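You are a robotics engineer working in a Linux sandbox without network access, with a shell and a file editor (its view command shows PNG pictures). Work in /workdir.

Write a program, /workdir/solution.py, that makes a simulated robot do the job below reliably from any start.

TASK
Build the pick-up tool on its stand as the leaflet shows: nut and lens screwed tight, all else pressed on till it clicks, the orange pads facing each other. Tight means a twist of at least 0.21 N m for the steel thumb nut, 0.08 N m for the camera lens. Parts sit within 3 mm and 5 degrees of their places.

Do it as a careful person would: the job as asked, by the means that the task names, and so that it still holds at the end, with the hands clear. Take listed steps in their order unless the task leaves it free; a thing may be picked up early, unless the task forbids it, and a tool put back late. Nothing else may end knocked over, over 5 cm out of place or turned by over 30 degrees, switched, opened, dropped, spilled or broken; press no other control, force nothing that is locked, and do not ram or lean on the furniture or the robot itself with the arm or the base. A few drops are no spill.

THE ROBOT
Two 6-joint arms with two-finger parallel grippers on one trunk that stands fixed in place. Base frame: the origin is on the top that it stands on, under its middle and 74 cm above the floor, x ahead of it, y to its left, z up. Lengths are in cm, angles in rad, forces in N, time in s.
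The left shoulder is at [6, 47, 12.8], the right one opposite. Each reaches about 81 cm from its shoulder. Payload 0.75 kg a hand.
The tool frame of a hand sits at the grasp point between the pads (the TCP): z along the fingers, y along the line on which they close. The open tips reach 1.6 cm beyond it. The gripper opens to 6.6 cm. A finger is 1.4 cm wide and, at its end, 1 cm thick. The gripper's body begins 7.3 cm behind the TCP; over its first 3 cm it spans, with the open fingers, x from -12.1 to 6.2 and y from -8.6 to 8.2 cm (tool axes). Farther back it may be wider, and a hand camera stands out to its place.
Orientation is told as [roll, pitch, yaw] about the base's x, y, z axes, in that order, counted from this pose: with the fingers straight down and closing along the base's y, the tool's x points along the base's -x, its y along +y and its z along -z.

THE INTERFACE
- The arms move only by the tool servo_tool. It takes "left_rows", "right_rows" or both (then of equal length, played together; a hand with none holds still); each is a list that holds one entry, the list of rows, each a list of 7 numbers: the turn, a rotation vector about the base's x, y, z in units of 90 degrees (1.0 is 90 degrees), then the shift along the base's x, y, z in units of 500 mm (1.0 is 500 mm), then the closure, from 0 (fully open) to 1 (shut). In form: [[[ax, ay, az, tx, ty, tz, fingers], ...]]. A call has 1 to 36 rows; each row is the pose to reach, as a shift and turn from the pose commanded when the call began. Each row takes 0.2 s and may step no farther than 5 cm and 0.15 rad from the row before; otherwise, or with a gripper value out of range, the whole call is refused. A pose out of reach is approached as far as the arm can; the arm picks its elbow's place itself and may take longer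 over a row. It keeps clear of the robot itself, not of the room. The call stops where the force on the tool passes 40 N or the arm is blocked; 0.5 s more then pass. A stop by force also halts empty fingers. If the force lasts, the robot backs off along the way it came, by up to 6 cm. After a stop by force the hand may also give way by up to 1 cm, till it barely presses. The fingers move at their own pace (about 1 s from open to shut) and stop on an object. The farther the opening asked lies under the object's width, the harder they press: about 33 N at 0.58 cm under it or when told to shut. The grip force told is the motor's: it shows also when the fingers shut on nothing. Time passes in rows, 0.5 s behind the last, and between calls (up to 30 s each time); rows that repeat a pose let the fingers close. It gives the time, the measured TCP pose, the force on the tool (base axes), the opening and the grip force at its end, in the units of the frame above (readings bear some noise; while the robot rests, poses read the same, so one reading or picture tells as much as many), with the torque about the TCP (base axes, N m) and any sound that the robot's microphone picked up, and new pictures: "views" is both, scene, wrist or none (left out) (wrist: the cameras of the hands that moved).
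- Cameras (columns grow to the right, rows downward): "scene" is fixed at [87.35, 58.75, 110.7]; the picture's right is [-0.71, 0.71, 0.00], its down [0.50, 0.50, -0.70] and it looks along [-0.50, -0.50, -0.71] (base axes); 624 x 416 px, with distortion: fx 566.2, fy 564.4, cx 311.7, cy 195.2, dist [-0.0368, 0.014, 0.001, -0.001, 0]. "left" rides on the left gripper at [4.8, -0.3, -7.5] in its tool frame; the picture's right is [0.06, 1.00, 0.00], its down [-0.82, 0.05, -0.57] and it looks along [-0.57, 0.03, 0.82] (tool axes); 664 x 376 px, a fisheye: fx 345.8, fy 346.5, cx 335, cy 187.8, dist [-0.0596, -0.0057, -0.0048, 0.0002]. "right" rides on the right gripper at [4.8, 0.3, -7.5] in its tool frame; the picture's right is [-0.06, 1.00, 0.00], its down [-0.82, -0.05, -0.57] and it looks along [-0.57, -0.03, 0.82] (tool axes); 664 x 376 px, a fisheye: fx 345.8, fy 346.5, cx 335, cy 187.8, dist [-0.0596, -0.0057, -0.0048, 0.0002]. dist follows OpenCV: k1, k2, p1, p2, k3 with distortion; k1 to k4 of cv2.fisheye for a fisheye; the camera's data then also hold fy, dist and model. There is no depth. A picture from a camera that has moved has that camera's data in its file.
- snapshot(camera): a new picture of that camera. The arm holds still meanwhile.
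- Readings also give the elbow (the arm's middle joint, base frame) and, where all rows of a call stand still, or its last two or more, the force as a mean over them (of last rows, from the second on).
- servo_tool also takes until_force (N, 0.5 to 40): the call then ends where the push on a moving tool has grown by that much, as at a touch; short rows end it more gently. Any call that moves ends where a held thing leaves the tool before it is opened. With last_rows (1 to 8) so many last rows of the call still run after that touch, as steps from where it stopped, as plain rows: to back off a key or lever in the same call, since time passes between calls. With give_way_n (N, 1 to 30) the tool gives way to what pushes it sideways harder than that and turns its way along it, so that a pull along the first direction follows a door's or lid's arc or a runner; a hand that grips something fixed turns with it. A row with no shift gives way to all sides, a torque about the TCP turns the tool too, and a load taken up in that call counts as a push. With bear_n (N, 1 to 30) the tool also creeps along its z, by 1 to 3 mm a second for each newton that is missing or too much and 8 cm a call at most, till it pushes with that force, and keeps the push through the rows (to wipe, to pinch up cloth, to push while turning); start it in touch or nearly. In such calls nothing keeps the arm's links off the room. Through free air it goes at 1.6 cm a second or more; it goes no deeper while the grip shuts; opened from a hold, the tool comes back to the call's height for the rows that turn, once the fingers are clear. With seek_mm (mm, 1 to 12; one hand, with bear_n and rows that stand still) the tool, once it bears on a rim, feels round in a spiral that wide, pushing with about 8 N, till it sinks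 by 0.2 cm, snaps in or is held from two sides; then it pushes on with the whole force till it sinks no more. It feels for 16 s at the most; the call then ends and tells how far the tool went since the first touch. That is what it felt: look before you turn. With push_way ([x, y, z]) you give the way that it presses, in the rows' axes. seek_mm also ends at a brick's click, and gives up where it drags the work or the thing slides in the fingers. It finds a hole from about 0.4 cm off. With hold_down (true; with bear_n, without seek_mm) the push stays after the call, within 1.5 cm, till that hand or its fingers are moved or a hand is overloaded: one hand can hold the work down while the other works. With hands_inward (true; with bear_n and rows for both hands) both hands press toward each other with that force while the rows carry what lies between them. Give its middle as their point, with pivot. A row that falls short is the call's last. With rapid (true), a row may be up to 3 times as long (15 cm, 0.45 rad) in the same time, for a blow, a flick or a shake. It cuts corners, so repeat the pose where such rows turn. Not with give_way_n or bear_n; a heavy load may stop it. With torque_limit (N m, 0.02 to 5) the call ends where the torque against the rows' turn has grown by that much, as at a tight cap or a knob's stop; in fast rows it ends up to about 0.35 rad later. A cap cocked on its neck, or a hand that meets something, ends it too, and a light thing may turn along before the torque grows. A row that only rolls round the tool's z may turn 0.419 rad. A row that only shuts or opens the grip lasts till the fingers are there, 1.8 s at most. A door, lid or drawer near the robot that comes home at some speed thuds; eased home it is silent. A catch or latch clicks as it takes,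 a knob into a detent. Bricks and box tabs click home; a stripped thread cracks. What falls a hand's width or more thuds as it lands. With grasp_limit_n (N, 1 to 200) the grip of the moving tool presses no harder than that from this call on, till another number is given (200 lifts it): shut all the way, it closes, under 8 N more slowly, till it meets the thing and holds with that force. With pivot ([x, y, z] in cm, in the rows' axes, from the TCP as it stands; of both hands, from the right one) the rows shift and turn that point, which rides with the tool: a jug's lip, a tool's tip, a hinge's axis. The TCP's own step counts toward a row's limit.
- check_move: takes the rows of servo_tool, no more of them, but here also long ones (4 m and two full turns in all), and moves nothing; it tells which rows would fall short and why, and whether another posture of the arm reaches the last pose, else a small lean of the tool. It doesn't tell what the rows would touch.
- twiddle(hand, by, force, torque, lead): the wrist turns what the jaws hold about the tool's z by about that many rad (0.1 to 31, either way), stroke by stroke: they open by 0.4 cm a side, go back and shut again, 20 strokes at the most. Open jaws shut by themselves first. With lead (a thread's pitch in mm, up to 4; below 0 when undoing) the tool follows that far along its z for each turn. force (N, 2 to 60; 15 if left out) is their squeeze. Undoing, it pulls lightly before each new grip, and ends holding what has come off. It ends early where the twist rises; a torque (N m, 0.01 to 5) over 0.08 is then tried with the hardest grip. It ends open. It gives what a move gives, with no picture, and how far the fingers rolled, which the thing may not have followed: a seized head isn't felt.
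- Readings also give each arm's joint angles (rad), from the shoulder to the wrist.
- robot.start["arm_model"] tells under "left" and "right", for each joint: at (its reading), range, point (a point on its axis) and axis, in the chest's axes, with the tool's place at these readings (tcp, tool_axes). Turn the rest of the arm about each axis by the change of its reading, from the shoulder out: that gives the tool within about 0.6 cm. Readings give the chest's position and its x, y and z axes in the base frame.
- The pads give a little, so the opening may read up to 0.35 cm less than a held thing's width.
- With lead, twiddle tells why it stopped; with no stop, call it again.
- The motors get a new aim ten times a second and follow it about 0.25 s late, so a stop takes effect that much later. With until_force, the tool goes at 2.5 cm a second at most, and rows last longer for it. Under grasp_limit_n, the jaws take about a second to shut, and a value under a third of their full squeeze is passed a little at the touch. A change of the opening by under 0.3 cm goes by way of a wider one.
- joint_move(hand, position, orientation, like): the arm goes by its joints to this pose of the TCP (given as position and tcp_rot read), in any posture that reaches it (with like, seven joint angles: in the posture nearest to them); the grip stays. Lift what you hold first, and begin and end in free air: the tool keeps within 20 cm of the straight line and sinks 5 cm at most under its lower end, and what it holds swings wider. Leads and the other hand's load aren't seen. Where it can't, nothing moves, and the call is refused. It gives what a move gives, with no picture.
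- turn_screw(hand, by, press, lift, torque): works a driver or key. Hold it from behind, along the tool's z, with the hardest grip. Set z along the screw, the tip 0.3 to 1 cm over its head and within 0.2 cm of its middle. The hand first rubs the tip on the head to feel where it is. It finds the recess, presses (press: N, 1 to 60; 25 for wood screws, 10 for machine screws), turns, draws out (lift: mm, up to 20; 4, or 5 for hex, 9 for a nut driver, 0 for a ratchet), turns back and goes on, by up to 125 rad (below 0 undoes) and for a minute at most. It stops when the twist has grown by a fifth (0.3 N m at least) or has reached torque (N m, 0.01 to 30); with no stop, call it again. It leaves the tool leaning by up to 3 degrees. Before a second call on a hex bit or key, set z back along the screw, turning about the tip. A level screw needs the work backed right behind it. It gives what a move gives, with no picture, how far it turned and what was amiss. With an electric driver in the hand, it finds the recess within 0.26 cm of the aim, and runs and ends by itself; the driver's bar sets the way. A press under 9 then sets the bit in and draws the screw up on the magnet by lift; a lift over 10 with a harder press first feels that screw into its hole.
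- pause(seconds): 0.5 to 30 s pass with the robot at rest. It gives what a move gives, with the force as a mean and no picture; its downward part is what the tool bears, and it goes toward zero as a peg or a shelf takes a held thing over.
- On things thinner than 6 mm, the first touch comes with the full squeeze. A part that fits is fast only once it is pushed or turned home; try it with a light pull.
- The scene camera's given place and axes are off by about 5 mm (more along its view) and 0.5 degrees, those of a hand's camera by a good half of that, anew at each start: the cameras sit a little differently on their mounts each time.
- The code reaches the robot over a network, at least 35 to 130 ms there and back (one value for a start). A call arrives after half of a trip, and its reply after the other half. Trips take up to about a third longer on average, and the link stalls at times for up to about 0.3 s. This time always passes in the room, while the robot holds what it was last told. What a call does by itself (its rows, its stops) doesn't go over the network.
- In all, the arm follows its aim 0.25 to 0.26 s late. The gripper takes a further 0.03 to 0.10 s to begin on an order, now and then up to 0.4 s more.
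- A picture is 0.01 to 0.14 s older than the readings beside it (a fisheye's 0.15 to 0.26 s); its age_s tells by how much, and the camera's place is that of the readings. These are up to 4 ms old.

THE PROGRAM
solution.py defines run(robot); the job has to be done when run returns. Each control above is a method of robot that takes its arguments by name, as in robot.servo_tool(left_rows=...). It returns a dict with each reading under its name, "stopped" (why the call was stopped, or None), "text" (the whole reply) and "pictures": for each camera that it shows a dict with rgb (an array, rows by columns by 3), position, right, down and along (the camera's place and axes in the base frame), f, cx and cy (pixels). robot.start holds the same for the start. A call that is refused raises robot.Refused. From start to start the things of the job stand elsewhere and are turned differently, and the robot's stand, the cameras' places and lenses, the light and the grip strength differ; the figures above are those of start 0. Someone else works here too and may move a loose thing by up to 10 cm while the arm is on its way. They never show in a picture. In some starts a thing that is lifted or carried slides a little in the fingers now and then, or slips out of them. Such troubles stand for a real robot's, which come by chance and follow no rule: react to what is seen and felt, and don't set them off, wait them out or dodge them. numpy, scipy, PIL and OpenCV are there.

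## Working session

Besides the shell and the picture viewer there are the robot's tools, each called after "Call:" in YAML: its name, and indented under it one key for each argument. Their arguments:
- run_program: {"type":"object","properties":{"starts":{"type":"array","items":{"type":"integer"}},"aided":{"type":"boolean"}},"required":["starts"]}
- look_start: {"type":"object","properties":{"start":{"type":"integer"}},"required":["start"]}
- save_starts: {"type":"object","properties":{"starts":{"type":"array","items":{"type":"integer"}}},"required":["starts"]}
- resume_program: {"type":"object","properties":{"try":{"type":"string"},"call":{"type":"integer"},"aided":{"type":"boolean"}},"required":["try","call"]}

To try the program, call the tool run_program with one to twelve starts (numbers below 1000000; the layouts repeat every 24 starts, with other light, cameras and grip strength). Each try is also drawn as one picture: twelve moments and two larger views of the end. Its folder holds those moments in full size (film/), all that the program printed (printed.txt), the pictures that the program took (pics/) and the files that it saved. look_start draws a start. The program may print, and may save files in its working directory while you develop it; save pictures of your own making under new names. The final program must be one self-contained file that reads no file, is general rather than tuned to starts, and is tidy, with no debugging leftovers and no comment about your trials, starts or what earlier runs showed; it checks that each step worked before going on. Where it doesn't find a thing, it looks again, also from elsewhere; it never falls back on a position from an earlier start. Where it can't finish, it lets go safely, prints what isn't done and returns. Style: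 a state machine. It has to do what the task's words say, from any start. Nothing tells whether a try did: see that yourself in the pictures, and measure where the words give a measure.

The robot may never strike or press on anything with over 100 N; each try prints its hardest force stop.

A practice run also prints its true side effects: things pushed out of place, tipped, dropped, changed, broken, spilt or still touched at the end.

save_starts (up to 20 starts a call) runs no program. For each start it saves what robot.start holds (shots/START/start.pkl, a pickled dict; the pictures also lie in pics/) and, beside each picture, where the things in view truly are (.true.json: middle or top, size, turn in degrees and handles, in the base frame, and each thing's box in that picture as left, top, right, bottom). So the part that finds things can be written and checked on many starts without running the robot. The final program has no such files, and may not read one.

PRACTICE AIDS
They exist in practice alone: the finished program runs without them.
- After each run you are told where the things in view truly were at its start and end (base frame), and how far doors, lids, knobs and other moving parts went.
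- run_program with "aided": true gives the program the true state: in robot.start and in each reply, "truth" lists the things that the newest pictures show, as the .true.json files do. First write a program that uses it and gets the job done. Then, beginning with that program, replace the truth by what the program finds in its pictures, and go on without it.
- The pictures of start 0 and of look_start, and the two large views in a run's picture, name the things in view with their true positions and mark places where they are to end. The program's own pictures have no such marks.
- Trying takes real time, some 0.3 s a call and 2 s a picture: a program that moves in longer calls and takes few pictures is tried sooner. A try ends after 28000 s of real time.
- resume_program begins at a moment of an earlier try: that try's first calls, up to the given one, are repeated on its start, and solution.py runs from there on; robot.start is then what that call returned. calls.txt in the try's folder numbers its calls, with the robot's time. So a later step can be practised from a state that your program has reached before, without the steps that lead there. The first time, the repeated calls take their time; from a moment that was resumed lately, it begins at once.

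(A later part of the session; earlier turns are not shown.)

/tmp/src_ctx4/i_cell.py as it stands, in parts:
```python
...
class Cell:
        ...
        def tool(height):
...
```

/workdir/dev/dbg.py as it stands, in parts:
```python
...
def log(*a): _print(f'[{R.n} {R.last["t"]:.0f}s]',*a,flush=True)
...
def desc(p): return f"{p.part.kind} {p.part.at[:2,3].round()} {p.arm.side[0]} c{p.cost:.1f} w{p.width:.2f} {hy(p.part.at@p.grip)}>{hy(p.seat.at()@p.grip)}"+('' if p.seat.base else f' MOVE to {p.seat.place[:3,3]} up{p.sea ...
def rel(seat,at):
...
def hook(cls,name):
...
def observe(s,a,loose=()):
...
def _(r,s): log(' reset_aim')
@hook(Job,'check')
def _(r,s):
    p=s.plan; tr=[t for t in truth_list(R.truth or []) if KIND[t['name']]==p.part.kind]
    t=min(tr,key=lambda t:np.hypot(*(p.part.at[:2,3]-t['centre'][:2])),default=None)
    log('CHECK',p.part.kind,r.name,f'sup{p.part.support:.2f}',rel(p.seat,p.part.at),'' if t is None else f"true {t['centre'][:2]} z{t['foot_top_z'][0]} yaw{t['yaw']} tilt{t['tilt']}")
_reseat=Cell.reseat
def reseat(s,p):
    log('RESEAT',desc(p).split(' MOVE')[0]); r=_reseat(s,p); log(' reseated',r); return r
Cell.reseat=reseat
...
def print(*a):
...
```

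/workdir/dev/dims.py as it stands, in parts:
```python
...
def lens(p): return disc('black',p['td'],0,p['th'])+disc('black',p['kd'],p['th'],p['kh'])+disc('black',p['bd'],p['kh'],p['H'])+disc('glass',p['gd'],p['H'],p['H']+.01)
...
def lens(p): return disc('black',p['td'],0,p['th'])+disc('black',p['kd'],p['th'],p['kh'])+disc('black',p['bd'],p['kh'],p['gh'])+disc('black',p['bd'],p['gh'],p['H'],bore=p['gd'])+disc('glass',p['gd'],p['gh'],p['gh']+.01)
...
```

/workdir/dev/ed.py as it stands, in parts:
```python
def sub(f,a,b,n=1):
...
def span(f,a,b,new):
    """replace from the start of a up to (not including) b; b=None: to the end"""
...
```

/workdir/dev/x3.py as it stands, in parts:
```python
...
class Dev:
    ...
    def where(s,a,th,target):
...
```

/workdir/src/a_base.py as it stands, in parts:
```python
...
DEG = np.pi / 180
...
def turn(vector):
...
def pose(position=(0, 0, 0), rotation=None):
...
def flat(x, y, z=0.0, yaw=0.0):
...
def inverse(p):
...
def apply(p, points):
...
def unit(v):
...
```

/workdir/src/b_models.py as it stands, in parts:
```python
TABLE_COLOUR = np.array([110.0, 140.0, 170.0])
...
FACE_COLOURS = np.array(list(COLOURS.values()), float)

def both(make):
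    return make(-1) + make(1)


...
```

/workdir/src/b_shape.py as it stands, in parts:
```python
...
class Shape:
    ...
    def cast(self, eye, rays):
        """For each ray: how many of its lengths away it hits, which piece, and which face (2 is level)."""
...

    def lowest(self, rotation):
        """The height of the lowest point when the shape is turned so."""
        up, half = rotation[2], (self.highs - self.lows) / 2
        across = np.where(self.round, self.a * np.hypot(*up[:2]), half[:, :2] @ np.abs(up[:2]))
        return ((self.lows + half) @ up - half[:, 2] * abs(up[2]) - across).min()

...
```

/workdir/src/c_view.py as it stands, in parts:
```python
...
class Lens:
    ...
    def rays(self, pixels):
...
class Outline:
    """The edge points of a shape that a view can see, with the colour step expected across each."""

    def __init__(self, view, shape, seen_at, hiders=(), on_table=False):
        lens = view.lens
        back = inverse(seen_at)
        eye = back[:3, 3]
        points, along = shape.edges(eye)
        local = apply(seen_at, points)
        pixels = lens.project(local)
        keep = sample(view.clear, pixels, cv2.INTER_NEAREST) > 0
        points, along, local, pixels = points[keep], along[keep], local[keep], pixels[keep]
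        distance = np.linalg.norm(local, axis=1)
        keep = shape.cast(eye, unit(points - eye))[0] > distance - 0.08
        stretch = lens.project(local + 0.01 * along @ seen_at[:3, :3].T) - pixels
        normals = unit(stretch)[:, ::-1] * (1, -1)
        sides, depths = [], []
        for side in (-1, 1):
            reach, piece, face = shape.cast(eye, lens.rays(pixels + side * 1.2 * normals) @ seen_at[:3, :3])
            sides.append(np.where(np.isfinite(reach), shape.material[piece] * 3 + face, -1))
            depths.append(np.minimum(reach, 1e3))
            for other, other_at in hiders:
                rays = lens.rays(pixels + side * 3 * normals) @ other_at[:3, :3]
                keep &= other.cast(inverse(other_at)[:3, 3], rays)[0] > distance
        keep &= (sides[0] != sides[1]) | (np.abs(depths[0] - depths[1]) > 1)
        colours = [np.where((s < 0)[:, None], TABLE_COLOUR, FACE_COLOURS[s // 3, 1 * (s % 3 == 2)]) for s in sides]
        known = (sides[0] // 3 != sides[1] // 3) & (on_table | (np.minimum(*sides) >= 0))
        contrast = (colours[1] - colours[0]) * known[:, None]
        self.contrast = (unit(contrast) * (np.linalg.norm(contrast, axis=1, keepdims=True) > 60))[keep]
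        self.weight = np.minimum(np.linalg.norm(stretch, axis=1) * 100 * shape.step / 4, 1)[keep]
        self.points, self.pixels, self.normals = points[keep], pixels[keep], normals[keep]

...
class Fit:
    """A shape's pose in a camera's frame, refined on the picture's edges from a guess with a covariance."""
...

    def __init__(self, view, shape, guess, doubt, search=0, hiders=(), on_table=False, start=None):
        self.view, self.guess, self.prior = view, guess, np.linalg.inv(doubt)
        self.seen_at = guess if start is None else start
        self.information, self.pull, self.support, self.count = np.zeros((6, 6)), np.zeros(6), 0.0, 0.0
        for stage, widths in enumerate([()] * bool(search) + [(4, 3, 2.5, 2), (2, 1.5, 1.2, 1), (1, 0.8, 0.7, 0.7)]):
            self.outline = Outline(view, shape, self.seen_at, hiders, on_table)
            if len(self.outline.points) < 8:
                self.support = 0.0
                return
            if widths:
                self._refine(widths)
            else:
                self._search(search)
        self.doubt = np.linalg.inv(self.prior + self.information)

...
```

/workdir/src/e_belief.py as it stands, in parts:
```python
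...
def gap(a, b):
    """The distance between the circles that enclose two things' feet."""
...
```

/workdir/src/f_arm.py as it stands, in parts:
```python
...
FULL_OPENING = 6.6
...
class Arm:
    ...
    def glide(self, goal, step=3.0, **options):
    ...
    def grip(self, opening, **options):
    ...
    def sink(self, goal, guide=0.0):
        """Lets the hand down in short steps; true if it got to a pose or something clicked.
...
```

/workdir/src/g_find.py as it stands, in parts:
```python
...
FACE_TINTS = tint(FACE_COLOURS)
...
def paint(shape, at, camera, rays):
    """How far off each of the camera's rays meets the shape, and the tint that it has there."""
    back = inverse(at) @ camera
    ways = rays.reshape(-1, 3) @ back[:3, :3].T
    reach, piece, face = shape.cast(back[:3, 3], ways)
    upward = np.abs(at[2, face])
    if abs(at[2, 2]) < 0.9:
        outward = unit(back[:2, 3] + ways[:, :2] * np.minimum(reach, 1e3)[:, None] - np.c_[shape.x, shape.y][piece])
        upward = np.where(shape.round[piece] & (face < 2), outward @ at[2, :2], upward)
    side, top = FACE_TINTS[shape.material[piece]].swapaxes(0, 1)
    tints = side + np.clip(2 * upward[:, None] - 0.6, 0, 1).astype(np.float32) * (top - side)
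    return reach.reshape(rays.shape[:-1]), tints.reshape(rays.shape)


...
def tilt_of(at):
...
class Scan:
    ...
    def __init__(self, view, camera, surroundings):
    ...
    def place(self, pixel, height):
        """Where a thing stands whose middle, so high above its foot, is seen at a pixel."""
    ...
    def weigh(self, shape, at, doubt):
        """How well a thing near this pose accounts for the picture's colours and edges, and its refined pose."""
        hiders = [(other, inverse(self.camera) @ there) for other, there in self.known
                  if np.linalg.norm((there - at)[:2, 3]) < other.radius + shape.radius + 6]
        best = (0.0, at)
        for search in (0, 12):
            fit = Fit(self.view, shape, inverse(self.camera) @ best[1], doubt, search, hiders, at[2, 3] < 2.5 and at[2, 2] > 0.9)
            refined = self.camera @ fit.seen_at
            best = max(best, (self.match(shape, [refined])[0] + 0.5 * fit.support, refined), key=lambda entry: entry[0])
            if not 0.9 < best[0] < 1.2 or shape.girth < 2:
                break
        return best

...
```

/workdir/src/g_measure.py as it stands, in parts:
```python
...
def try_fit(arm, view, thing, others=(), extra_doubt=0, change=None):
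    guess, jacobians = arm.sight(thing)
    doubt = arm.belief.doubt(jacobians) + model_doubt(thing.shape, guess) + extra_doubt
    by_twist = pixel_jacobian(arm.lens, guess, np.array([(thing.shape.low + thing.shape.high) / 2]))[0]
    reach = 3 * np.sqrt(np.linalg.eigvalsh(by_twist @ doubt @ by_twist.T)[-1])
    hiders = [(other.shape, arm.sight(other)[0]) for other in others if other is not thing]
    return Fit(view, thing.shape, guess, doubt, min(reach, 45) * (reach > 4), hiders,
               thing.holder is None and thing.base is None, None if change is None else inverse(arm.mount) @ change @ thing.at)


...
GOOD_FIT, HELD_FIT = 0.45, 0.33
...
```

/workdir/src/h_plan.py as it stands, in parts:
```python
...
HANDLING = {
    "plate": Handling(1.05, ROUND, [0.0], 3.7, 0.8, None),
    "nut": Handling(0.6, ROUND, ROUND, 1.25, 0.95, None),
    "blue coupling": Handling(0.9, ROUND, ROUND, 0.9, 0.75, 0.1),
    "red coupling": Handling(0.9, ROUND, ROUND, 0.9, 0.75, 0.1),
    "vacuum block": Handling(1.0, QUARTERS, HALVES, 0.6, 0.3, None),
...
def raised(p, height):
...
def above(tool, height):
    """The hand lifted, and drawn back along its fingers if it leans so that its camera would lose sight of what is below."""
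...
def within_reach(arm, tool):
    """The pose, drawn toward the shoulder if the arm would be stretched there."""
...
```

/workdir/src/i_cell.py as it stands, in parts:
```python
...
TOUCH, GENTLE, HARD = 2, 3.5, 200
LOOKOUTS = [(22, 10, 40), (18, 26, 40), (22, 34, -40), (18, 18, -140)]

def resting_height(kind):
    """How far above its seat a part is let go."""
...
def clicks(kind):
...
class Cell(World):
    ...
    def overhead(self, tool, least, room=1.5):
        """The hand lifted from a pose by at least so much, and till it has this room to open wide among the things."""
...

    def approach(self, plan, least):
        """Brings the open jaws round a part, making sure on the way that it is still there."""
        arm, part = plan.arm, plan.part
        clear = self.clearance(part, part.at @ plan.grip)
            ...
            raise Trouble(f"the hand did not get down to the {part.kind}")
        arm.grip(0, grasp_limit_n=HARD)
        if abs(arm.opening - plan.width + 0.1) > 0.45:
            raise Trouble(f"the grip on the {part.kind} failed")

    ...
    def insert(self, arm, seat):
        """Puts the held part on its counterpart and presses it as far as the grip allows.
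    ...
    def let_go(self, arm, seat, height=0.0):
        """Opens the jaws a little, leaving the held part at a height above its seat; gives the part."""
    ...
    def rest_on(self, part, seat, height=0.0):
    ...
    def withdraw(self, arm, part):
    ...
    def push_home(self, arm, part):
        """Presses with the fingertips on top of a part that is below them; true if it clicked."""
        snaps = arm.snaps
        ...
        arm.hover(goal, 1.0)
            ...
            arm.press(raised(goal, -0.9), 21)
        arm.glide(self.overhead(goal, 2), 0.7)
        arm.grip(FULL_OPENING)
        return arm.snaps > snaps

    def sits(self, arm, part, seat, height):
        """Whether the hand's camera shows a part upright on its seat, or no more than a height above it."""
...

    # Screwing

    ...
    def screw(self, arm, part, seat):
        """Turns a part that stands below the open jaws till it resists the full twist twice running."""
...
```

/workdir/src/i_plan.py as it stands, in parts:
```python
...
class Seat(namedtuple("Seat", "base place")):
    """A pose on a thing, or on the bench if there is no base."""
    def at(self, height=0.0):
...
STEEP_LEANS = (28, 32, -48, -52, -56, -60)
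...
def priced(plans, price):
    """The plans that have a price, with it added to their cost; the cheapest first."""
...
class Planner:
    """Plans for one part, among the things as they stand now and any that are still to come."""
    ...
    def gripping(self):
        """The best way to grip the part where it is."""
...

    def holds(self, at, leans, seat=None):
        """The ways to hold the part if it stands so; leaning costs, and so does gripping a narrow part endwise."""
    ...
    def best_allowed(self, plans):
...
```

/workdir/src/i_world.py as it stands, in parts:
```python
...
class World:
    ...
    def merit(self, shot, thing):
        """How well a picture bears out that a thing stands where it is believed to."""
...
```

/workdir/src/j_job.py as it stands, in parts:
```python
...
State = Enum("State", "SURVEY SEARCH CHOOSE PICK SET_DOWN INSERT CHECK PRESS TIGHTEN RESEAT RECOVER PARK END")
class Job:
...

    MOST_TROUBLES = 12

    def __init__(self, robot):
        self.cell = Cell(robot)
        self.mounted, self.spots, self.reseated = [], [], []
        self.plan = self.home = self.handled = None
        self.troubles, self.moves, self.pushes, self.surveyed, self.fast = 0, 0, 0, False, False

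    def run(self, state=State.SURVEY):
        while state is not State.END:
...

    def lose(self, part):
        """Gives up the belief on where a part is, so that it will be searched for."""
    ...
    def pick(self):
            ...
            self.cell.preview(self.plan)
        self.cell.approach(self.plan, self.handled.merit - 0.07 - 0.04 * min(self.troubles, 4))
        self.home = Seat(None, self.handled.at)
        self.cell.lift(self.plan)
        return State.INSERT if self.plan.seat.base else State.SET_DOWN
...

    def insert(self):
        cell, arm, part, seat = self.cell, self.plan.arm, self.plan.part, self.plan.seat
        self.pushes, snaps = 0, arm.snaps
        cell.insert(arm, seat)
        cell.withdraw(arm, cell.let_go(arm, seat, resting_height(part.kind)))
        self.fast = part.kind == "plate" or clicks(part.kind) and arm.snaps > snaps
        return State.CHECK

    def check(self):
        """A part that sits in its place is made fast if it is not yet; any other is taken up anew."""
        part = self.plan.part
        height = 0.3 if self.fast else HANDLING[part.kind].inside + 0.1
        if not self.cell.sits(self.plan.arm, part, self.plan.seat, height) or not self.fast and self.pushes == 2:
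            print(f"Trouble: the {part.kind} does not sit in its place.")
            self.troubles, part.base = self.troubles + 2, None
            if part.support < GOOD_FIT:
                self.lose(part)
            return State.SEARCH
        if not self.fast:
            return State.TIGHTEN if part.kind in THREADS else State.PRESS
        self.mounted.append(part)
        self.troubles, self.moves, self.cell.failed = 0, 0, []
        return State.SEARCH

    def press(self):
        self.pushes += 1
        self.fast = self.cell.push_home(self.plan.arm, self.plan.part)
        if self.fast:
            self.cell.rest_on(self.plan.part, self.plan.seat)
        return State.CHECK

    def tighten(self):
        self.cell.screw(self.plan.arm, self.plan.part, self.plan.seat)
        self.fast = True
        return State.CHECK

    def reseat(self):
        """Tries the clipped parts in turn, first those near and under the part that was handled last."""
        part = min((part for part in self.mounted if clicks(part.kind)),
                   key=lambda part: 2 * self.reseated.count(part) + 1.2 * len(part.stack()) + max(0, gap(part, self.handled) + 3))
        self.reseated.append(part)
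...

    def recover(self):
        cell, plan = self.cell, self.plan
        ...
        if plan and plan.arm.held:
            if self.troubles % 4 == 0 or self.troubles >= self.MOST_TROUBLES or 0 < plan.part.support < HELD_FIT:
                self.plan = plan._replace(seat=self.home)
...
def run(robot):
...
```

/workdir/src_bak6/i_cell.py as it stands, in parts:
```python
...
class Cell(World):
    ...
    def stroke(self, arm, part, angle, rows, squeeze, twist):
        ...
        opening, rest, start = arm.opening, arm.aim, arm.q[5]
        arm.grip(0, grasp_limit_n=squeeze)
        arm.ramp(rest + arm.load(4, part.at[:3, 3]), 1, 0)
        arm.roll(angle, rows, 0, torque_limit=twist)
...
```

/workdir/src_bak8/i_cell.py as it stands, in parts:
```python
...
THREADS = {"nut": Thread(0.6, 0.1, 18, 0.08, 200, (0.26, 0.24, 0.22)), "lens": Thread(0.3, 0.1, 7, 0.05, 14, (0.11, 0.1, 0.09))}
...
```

```bash
cd /workdir && cat > /tmp/e4.py <<'E'
exec(open('/workdir/dev/ed.py').read())
sub('g_find.py','hiders, at[2, 3] < 2.5 and at[2, 2] > 0.9)','hiders, at[2, 3] < 2.5, up=at[2, :3])')
span('g_find.py','    back = inverse(at) @ camera\n','    return reach.reshape(rays','''    back = inverse(at) @ camera
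    reach, piece, _, light = shape.shade(back[:3, 3], rays.reshape(-1, 3) @ back[:3, :3].T, at[2, :3])
    tints = blend(FACE_TINTS[shape.material[piece]], light)
''')
sub('b_shape.py','''    def lowest(self, rotation):''','''    def shade(self, eye, rays, up):
        """What cast gives, and how much each spot is lit like a top (1) rather than like a side (0)."""
        reach, piece, face = self.cast(eye, rays)
        upward = np.abs(up[face])
        if abs(up[2]) < 0.9:
            outward = unit(eye[:2] + rays[:, :2] * np.minimum(reach, 1e3)[:, None] - np.c_[self.x, self.y][piece])
            upward = np.where(self.round[piece] & (face < 2), outward @ up[:2], upward)
        return reach, piece, face, np.clip(2 * upward - 0.6, 0, 1).astype(np.float32)

    def lowest(self, rotation):''')
sub('b_models.py','''def both(make):''','''def blend(colours, light):
    return colours[:, 0] + light[:, None] * (colours[:, 1] - colours[:, 0])


def both(make):''')
sub('c_view.py','def __init__(self, view, shape, seen_at, hiders=(), on_table=False):','def __init__(self, view, shape, seen_at, hiders=(), on_table=False, up=Z):')
sub('c_view.py','''        sides, depths = [], []''','''        sides, depths, colours = [], [], []''')
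sub('c_view.py','''            reach, piece, face = shape.cast(eye, lens.rays(pixels + side * 1.2 * normals) @ seen_at[:3, :3])
''','''            reach, piece, face, light = shape.shade(eye, lens.rays(pixels + side * 1.2 * normals) @ seen_at[:3, :3], up)
            colours.append(np.where(np.isfinite(reach)[:, None], blend(FACE_COLOURS[shape.material[piece]], light), TABLE_COLOUR))
''')
sub('c_view.py','''        colours = [np.where((s < 0)[:, None], TABLE_COLOUR, FACE_COLOURS[s // 3, 1 * (s % 3 == 2)]) for s in sides]
''','')
sub('c_view.py','hiders=(), on_table=False, start=None):','hiders=(), on_table=False, start=None, up=Z):')
sub('c_view.py','Outline(view, shape, self.seen_at, hiders, on_table)','Outline(view, shape, self.seen_at, hiders, on_table, up)')
sub('g_measure.py','''    return Fit(view, thing.shape, guess, doubt, min(reach, 45) * (reach > 4), hiders,
               thing.holder is None and thing.base is None, None if change is None else inverse(arm.mount) @ change @ thing.at)''','''    start = None if change is None else inverse(arm.mount) @ change @ thing.at
    return Fit(view, thing.shape, guess, doubt, min(reach, 45) * (reach > 4), hiders,
               thing.holder is None and thing.base is None, start, (arm.tool @ arm.mount @ guess)[2, :3])''')
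E
python3 /tmp/e4.py; python3 dev/v7.py 045_start74 nut nut 135 159 165 255 262 292;  python3 dev/v7.py 046_start105 nut nut 102 105; python3 dev/v6.py 045_start74 nut nut 115 300
```

```text
135 merit 1.1 likeness 0.77 support 0.67 [39.18  4.73  1.33] [39.2  4.4  1.4]
159 merit 1.2 likeness 0.86 support 0.69 [39.51  4.41  1.46] [39.2  4.4  1.4]
165 merit 1.05 likeness 0.79 support 0.53 [39.63  4.09  1.41] [39.2  4.4  1.4]
255 merit 1.06 likeness 0.79 support 0.53 [34.66  5.82  1.58] [34.   6.1  1.4]
262 merit 1.0 likeness 0.69 support 0.64 [34.4   5.98  1.36] [34.   6.1  1.4]
292 merit 1.01 likeness 0.69 support 0.64 [34.44  5.93  1.34] [34.   6.1  1.4]
102 merit 1.3 likeness 0.92 support 0.76 [29.71  0.15  1.13] [30.1  0.1  1. ]
105 merit 1.27 likeness 0.92 support 0.71 [29.7   0.14  1.12] [30.1  0.1  1. ]
127 [39.2  4.4  1.4] 90 d 46 [(1.01, array([39.,  5.,  1.]), 90), (1.0, array([39.,  5.,  1.]), 90), (0.9, array([-4., 40.,  1.]), 50), (0.88, array([40.,  4.,  1.]), 180)]
135 [39.2  4.4  1.4] 90 d 42 [(1.07, array([39.,  5.,  1.]), 90), (1.06, array([39.,  5.,  1.]), 90), (0.96, array([40.,  5.,  1.]), 51), (0.96, array([40.,  5.,  1.]), 51)]
141 [39.2  4.4  1.4] 90 d 45 [(0.95, array([39.,  4.,  1.]), 90), (0.94, array([39.,  4.,  1.]), 90), (0.93, array([ 42., -13.,   1.]), 180), (0.92, array([ 42., -13.,   1.]), 0)]
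149 [39.2  4.4  1.4] 90 d 49 [(0.96, array([40.,  5.,  1.]), 90), (0.96, array([40.,  5.,  1.]), 90), (0.95, array([ 43., -28.,   1.]), 180), (0.95, array([ 43., -28.,   1.]), 180)]
153 [39.2  4.4  1.4] 90 d 39 [(0.85, array([ 47., -27.,   1.]), 51), (0.84, array([41., 11.,  1.]), 90), (0.84, array([41., 11.,  1.]), 90), (0.73, array([41., 11.,  1.]), 0)]
159 [39.2  4.4  1.4] 90 d 19 [(1.2, array([40.,  4.,  1.]), 90), (0.84, array([42., 12.,  1.]), 180), (0.84, array([42., 11.,  1.]), 0), (0.79, array([41., 11.,  1.]), 90)]
165 [39.2  4.4  1.4] 90 d 27 [(0.96, array([40.,  4.,  1.]), 90), (0.96, array([40.,  4.,  1.]), 90), (0.95, array([40.,  4.,  1.]), 51), (0.95, array([40.,  4.,  1.]), 51)]
195 [39.2  4.4  1.4] 90 d 36 [(1.0, array([39.,  5.,  1.]), 90), (0.99, array([39.,  5.,  1.]), 90), (0.98, array([40.,  4.,  1.]), 180), (0.98, array([40.,  4.,  1.]), 180)]
203 [39.2  4.4  1.4] 90 d 45 [(0.91, array([19., 13.,  1.]), 90), (0.9, array([41., 12.,  1.]), 0), (0.9, array([41., 12.,  1.]), 0), (0.88, array([42., 12.,  1.]), 180)]
227 [39.2  4.4  1.4] 90 d 36 [(0.98, array([40.,  4.,  1.]), 90), (0.98, array([40.,  4.,  1.]), 90), (0.95, array([40.,  5.,  1.]), 179), (0.95, array([40.,  5.,  1.]), 179)]
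255 [34.   6.1  1.4] 90 d 21 [(1.04, array([35.,  6.,  2.]), 87), (0.94, array([35.,  6.,  1.]), 51), (0.91, array([34.,  6.,  1.]), 179), (0.84, array([35.,  6.,  1.]), 1)]
262 [34.   6.1  1.4] 90 d 30 [(0.99, array([34.,  6.,  1.]), 90), (0.99, array([34.,  6.,  1.]), 90), (0.84, array([35.,  6.,  1.]), 51), (0.84, array([35.,  6.,  1.]), 51)]
266 [34.   6.1  1.4] 90 d 34 [(0.94, array([16., 51.,  1.]), 90), (0.91, array([34.,  6.,  1.]), 91), (0.91, array([34.,  6.,  1.]), 91), (0.85, array([35.,  6.,  1.]), 180)]
274 [34.   6.1  1.4] 90 d 32 [(0.78, array([-3., 36.,  1.]), 51), (0.75, array([-3., 36.,  1.]), 0), (0.74, array([-4., 37.,  1.]), 180), (0.73, array([35.,  8.,  1.]), 51)]
292 [34.   6.1  1.4] 90 d 30 [(0.84, array([34.,  6.,  1.]), 90), (0.84, array([ -4., -22.,   1.]), 51), (0.82, array([34.,  6.,  1.]), 90), (0.82, array([35.,  6.,  1.]), 51)]
```

```bash
cd /workdir && cat > /tmp/e5.py <<'E'
exec(open('/workdir/dev/ed.py').read())
sub('i_cell.py','def approach(self, plan, least):\n        """Brings the open jaws round a part, making sure on the way that it is still there."""','def grasp(self, plan, least, squeeze=HARD):\n        """Brings the open jaws round a part, making sure on the way that it is still there, and shuts them."""')
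sub('i_cell.py','''        arm.grip(0, grasp_limit_n=HARD)
        if abs(arm.opening - plan.width''','''        arm.grip(0, grasp_limit_n=squeeze)
        if abs(arm.opening - plan.width''')
sub('i_cell.py','''        """Presses with the fingertips on top of a part that is below them; true if it clicked."""''','''        """Presses with the fingertips on top of a part that is below them."""''')
sub('i_cell.py','''        arm.glide(self.overhead(goal, 2), 0.7)
        arm.grip(FULL_OPENING)
        return arm.snaps > snaps
''','''        arm.rise(2.5)
        arm.glide(self.overhead(goal, 2.5), 0.7)
        arm.grip(FULL_OPENING)
''')
span('i_cell.py','    def sits(self','    # Screwing','''    def sits(self, arm, part, seat, height, least):
        """Whether the hand's camera shows a part on its seat, or no more than a height above it, with the least support."""
        tall = part.shape.high[2]
        for rise in (0, 4):
            if rise:
                arm.glide(within_reach(arm, above(arm.tool, rise)), holds=2)
            shot = self.observe(arm, [part])
            off = inverse(seat.at()) @ part.at
            top = apply(off, Z * tall) - Z * tall
            if (np.hypot(*top[:2]) < 0.25 + 0.04 * tall and top[2] < height and tilt_of(off) < (4 + 16 / part.shape.radius) * DEG
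                    and (part.support > least or self.merit(shot, part) > 0.7)):
                return True
        return False

    def back_off(self, arm):
        """Frees a hand from whatever it has met; a part that it carries stays in it."""
        if arm.closure > 0.95:
            arm.grip(0 if arm.held else arm.opening + 1.1, grasp_limit_n=HARD)
        if arm.tool[2, 3] < 18:
            arm.glide(within_reach(arm, (raised if arm.held else above)(arm.tool, 4)), 0.5, holds=2)

    def reseat(self, plan, squeeze):
        """Holds a mounted part and slides the hand down on it; true if it clicked."""
        arm, snaps = plan.arm, plan.arm.snaps
        self.grasp(plan, 0.5, squeeze)
        goal = raised(arm.tool, -0.35)
        if arm.snaps == snaps:
            arm.sink(goal, 1)
        if arm.snaps == snaps and squeeze == HARD:
            arm.press(raised(goal, -0.4), 18)
        arm.grip(plan.width + 1.2)
        self.withdraw(arm, plan.part)
        return arm.snaps > snaps

''')
sub('i_plan.py','''    def holds(self, at, leans, seat=None):''','''    def ducking(self):
        """The best way to grip the part where it is, from under a wider one that overhangs it."""
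        holds = self.holds(self.part.at, STEEP_LEANS[2:], Seat(None, self.part.at))
        return self.best_allowed(priced([plan._replace(grip=plan.grip @ flat(0.9, 0)) for plan in holds], self.picking_cost))

    def holds(self, at, leans, seat=None):''')
span('j_job.py','    MOST_TROUBLES = 12','    def run(self','''    MOST_TROUBLES, MOST_TRIES, MOST_RESEATS = 16, 5, 14
    SQUEEZES = (6, 9, 14, HARD)

    def __init__(self, robot):
        self.cell = Cell(robot)
        self.mounted, self.spots, self.reseats = [], [], []
        self.plan = self.home = self.handled = None
        self.troubles = self.moves = self.tries = self.pushes = self.snaps = 0
        self.surveyed = self.tight = False

''')
sub('j_job.py','''    def lose(self, part):''','''    def is_fast(self):
        """Whether the part in work has been turned tight or has clicked, if it needs to."""
        kind = self.plan.part.kind
        return self.tight if kind in THREADS else not clicks(kind) or self.plan.arm.snaps > self.snaps

    def lose(self, part):''')
sub('j_job.py','''            self.reseated = []
        elif len(self.reseated) < 16:''','''            self.reseats = []
        elif len(self.reseats) < self.MOST_RESEATS:''')
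sub('j_job.py','self.cell.approach(','self.cell.grasp(')
sub('j_job.py','''        self.home = Seat(None, self.handled.at)
''','''        self.home, self.tries = Seat(None, self.handled.at), 0
''')
span('j_job.py','    def insert(self):','    def recover','''    def insert(self):
        """Each further try with the same grip aims a little to another side of the seat."""
        cell, arm, part, seat = self.cell, self.plan.arm, self.plan.part, self.plan.seat
        self.pushes, self.snaps, self.tight = 0, arm.snaps, False
        aside = turn(Z * 2.4 * self.troubles) @ X * 0.13 * (self.tries > 0)
        cell.insert(arm, Seat(seat.base, seat.place @ pose(aside)))
        cell.withdraw(arm, cell.let_go(arm, seat, resting_height(part.kind)))
        return State.CHECK

    def check(self):
        """A part that sits in its place is made fast if it is not yet; any other is taken up anew."""
        part, fast = self.plan.part, self.is_fast()
        height, least = (0.3, 0.25) if fast else (HANDLING[part.kind].inside + 0.1, GOOD_FIT)
        if fast:
            self.cell.rest_on(part, self.plan.seat)
        if not self.cell.sits(self.plan.arm, part, self.plan.seat, height, least) or not fast and self.pushes == 2:
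            print(f"Trouble: the {part.kind} does not sit in its place.")
            self.troubles, part.base = self.troubles + 2, None
            if part.support < GOOD_FIT:
                self.lose(part)
            return State.SEARCH
        if not fast:
            return State.TIGHTEN if part.kind in THREADS else State.PRESS
        self.cell.rest_on(part, self.plan.seat)
        self.mounted.append(part)
        self.troubles, self.moves, self.cell.failed = 0, 0, []
        return State.SEARCH

    def press(self):
        self.pushes += 1
        self.cell.push_home(self.plan.arm, self.plan.part)
        return State.CHECK

    def tighten(self):
        self.cell.screw(self.plan.arm, self.plan.part, self.plan.seat)
        self.tight = True
        return State.CHECK

    def reseat(self):
        """Tries the clipped parts in turn with ever firmer grips, first the lowest under the part that was handled last."""
        clipped, stack = [part for part in self.mounted if clicks(part.kind)], self.handled.stack()

        def rank(part):
            unlikely = 2.5 * (len(part.stack()) > 3) if part in stack else 4 + max(0, gap(part, self.handled))
            return unlikely + self.reseats.count(part)

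        part = min(clipped, key=rank)
        squeeze = HARD if part.kind in STIFF else self.SQUEEZES[self.reseats.count(part) % len(self.SQUEEZES)]
        self.reseats.append(part)
        planner = Planner(self.cell, part)
        overhung = any(other.kind == "ring light" and part in other.stack()[:-1] for other in clipped)
        plan = planner.ducking() if overhung else planner.gripping()
        if plan and self.cell.reseat(plan, squeeze):
            self.reseats[-1] = None
        return State.CHOOSE

''')
sub('j_job.py','''            if self.troubles % 4 == 0 or self.troubles >= self.MOST_TROUBLES or 0 < plan.part.support < HELD_FIT:''','''            self.tries += 1
            if self.tries >= self.MOST_TRIES or self.troubles >= self.MOST_TROUBLES or 0 < plan.part.support < HELD_FIT:''')
sub('i_cell.py','''LOOKOUTS =''','''STIFF = ("blue coupling", "red coupling", "ring light")
LOOKOUTS =''')
# dev hooks
s=open('/workdir/dev/dbg.py').read()
s=s.replace("def reseat(s,p):\n    log('RESEAT',desc(p).split(' MOVE')[0]); r=_reseat(s,p); log(' reseated',r); return r","def reseat(s,p,q):\n    log('RESEAT',q,desc(p).split(' MOVE')[0]); r=_reseat(s,p,q); log(' reseated',r); return r")
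s=s.replace("    t=min(tr,key=lambda t:np.hypot(*(p.part.at[:2,3]-t['centre'][:2])),default=None)\n    log('CHECK',p.part.kind,r.name,f'sup{p.part.support:.2f}',rel(p.seat,p.part.at),","    t=min(tr,key=lambda t:np.hypot(*(p.part.at[:2,3]-t['centre'][:2])),default=None)\n    log('CHECK',p.part.kind,r.name,f'sup{p.part.support:.2f}',s.cell.last_sit,")
s=s.replace("@hook(Job,'check')","@hook(Cell,'sits')\ndef _(r,s,a,part,seat,h,least): s.last_sit=rel(seat,part.at)\n@hook(Job,'check')")
open('/workdir/dev/dbg.py','w').write(s)
E
python3 /tmp/e5.py; cat dev/u7.py; cat dev/u3.py | head -50
```

```text
exec(open('/workdir/dev/u3.py').read().split("if __name__")[0])
import types
def real_job(run):
    j=job_of(run,0); j.cell.allowed=fake_guard2; return j
def fake_guard2(arm,tool,slack=0):
    body=apply(tool,BODY_POINTS[BODY_POINTS[:,2]>-12]); cam=apply(tool,[(6.2,0,-7.3),(6.2,0,-11)])
    r=np.hypot(*(np.vstack([body,cam])[:,:2]-arm.shoulder[:2]).T).min()
    return r>9.7+slack and np.hypot(*body[:,:2].T).min()>2.5+slack
if __name__=='__main__':
  for run in sys.argv[1:]:
    t0=time.time(); j=real_job(run); P=dry_run(j); import re
    print(run,f'{time.time()-t0:.0f}s','; '.join(p for p in P if 'NONE' in p or 'MOVE' in p or 'absent' in p or (m:=re.search(r' [lr](\d+) ',p)) and int(m[1])>(19 if p[:3] in('cup','fin') else 11)),flush=True)
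# offline planning over all layouts from the true poses (no guard unless online)
import sys
if 'Job' not in globals(): exec(open('/workdir/dev/load.py').read())
cv2.setNumThreads(1)
def hy(T): return f"{yaw_of(T@pose((0,0,0),DOWN))/DEG:.0f}/{np.degrees(np.arcsin(np.clip(T[2,0],-1,1))):.0f}"
def desc(p):
    if p is None: return 'NONE'
    return f"{p.arm.side[0]}{p.cost:.0f} {hy(p.part.at@p.grip)}>{hy(p.seat.at()@p.grip)}"+('' if p.seat.base else f' MOVE{tuple(int(v) for v in p.seat.place[:2,3])} t{tilt_of(p.seat.place)/DEG:.0f} drop{p.seat.place[2,3]+p.part.shape.lowest(p.seat.place[:3,:3]):.1f}')
def all_truth(st):
    th={}
    for c in ['scene','left','right']:
        for t in json.load(open(f'/workdir/shots/{st%24}/pics/000_{c}.true.json'))['things']: th[(t['name'],tuple(t['centre']))]=t
    return list(th.values())
def fake_guard(arm,tool,slack=0):
    r=np.hypot(*(tool[:2,3]-arm.shoulder[:2])); body=apply(tool,BODY_POINTS)
    return r>12+slack and np.hypot(*(body[:,:2]-arm.shoulder[:2]).T).min()>8.3+slack and np.hypot(*body[:,:2].T).min()>2.5+slack
def job_for(st):
    job=Job(Fake(pickle.load(open(f'/workdir/shots/{st%24}/start.pkl','rb')))); W=job.cell; W.allowed=fake_guard; T=all_truth(st); back=st%24 in(0,11,13)
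    for t in T:
        if t['name'] in KIND:
            k=KIND[t['name']]; at=true_pose(t)
            if t['tilt']>45: at=flat(*t['centre'][:2],0,t['yaw']*DEG)@resting_poses(k)[2 if t['tilt']<88 else 3][0]
            W.add(k,at,spread(1,1))
    ys=range(0,6) if back else range(-7,5)
    best=max(ys,key=lambda y:min(SHAPES['stand'].distance(apply(inverse(flat(22.3 if back else 12.7,y,0,90*DEG)),[t.at[:3,3]]))[0]-t.shape.radius for t in W.things))
    W.add('stand',flat(22.3 if back else 12.3,best,0,(90 if back else -90)*DEG),spread(1,1))
    C=Surroundings.CELLS; risen=(C[...,0]>43) if back else (C[...,0]<-8)
    for a in W.arms: risen|=np.hypot(C[...,0]-6,C[...,1]-a.shoulder[1])<11
    for t in T:
        if t['name']=='leaflet' and not back:
            l=apply(inverse(flat(*t['centre'][:2],0,t['yaw']*DEG)),C); risen|=(abs(l[...,0])<t['size'][0]/2)&(abs(l[...,1])<t['size'][1]/2)
    risen=risen.astype(np.uint8); o,i=(np.minimum(cv2.distanceTransform(p,cv2.DIST_L2,5),99) for p in (1-risen,risen)); W.surroundings.inland=o-i
    return job
def dry_run(job,upto=14):
    out=[]; W=job.cell
    while len(job.mounted)<upto:
        t0=time.time(); step=STEPS[len(job.mounted)]; parts=job.loose_parts()
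        if not parts: parts=[W.add(step.kind,flat(24,-60),spread(1,1))]; p=None; d='absent'
        else:
            try: job.handled=parts[0]; job.troubles=0; W.drop,drop=(lambda t:None),W.drop; job.unclipped=lambda:0; job.choose(); p=job.plan
            except Trouble: p=None
            finally: W.drop=drop
            d=desc(p)
        part=p.part if p else parts[0]
        out.append(f"{step.kind[:4]}{tuple(int(v) for v in part.at[:2,3])} {d}".replace(', ',',')+(f' {time.time()-t0:.0f}s' if time.time()-t0>6 else ''))
        if p and not p.seat.base and job.moves<3:
            pl=p.seat.place; job.moves+=1
            if tilt_of(pl)<min(45*DEG,part.shape.tipping) or tilt_of(pl)<part.shape.tipping-10*DEG: part.at=flat(*pl[:2,3],0,yaw_of(pl))
            else: part.at=raised(pl,-pl[2,3]-part.shape.lowest(pl[:3,:3]))
            continue
```

```bash
cd /workdir; ls; wc -l src/*.py; cat build.py
```

```text
build.py
dev
lay.py
mont.py
pics
runs
shots
solution.py
src
src_bak10
src_bak11
src_bak6
src_bak7
src_bak8
src_bak9
start0
v
    86 src/a_base.py
    74 src/b_models.py
   122 src/b_shape.py
   188 src/c_view.py
    33 src/d_kin.py
    78 src/e_belief.py
   255 src/f_arm.py
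   240 src/g_find.py
   105 src/g_measure.py
   193 src/h_plan.py
   357 src/i_cell.py
   180 src/i_plan.py
   156 src/i_world.py
   242 src/j_job.py
  2309 total
#!/usr/bin/env python3
"""build.py [dev files...]: concatenates src (+ dev files) into solution.py"""
import sys
parts=[open('/workdir/src/'+l.strip()).read().strip('\n') for l in open('/workdir/src/ORDER') if l.strip()]
parts+=[open(f).read().strip('\n') for f in sys.argv[1:]]
s='\n\n\n'.join(parts)+'\n'
compile(s,'solution.py','exec')
open('/workdir/solution.py','w').write(s); print(s.count('\n'),'lines')
```

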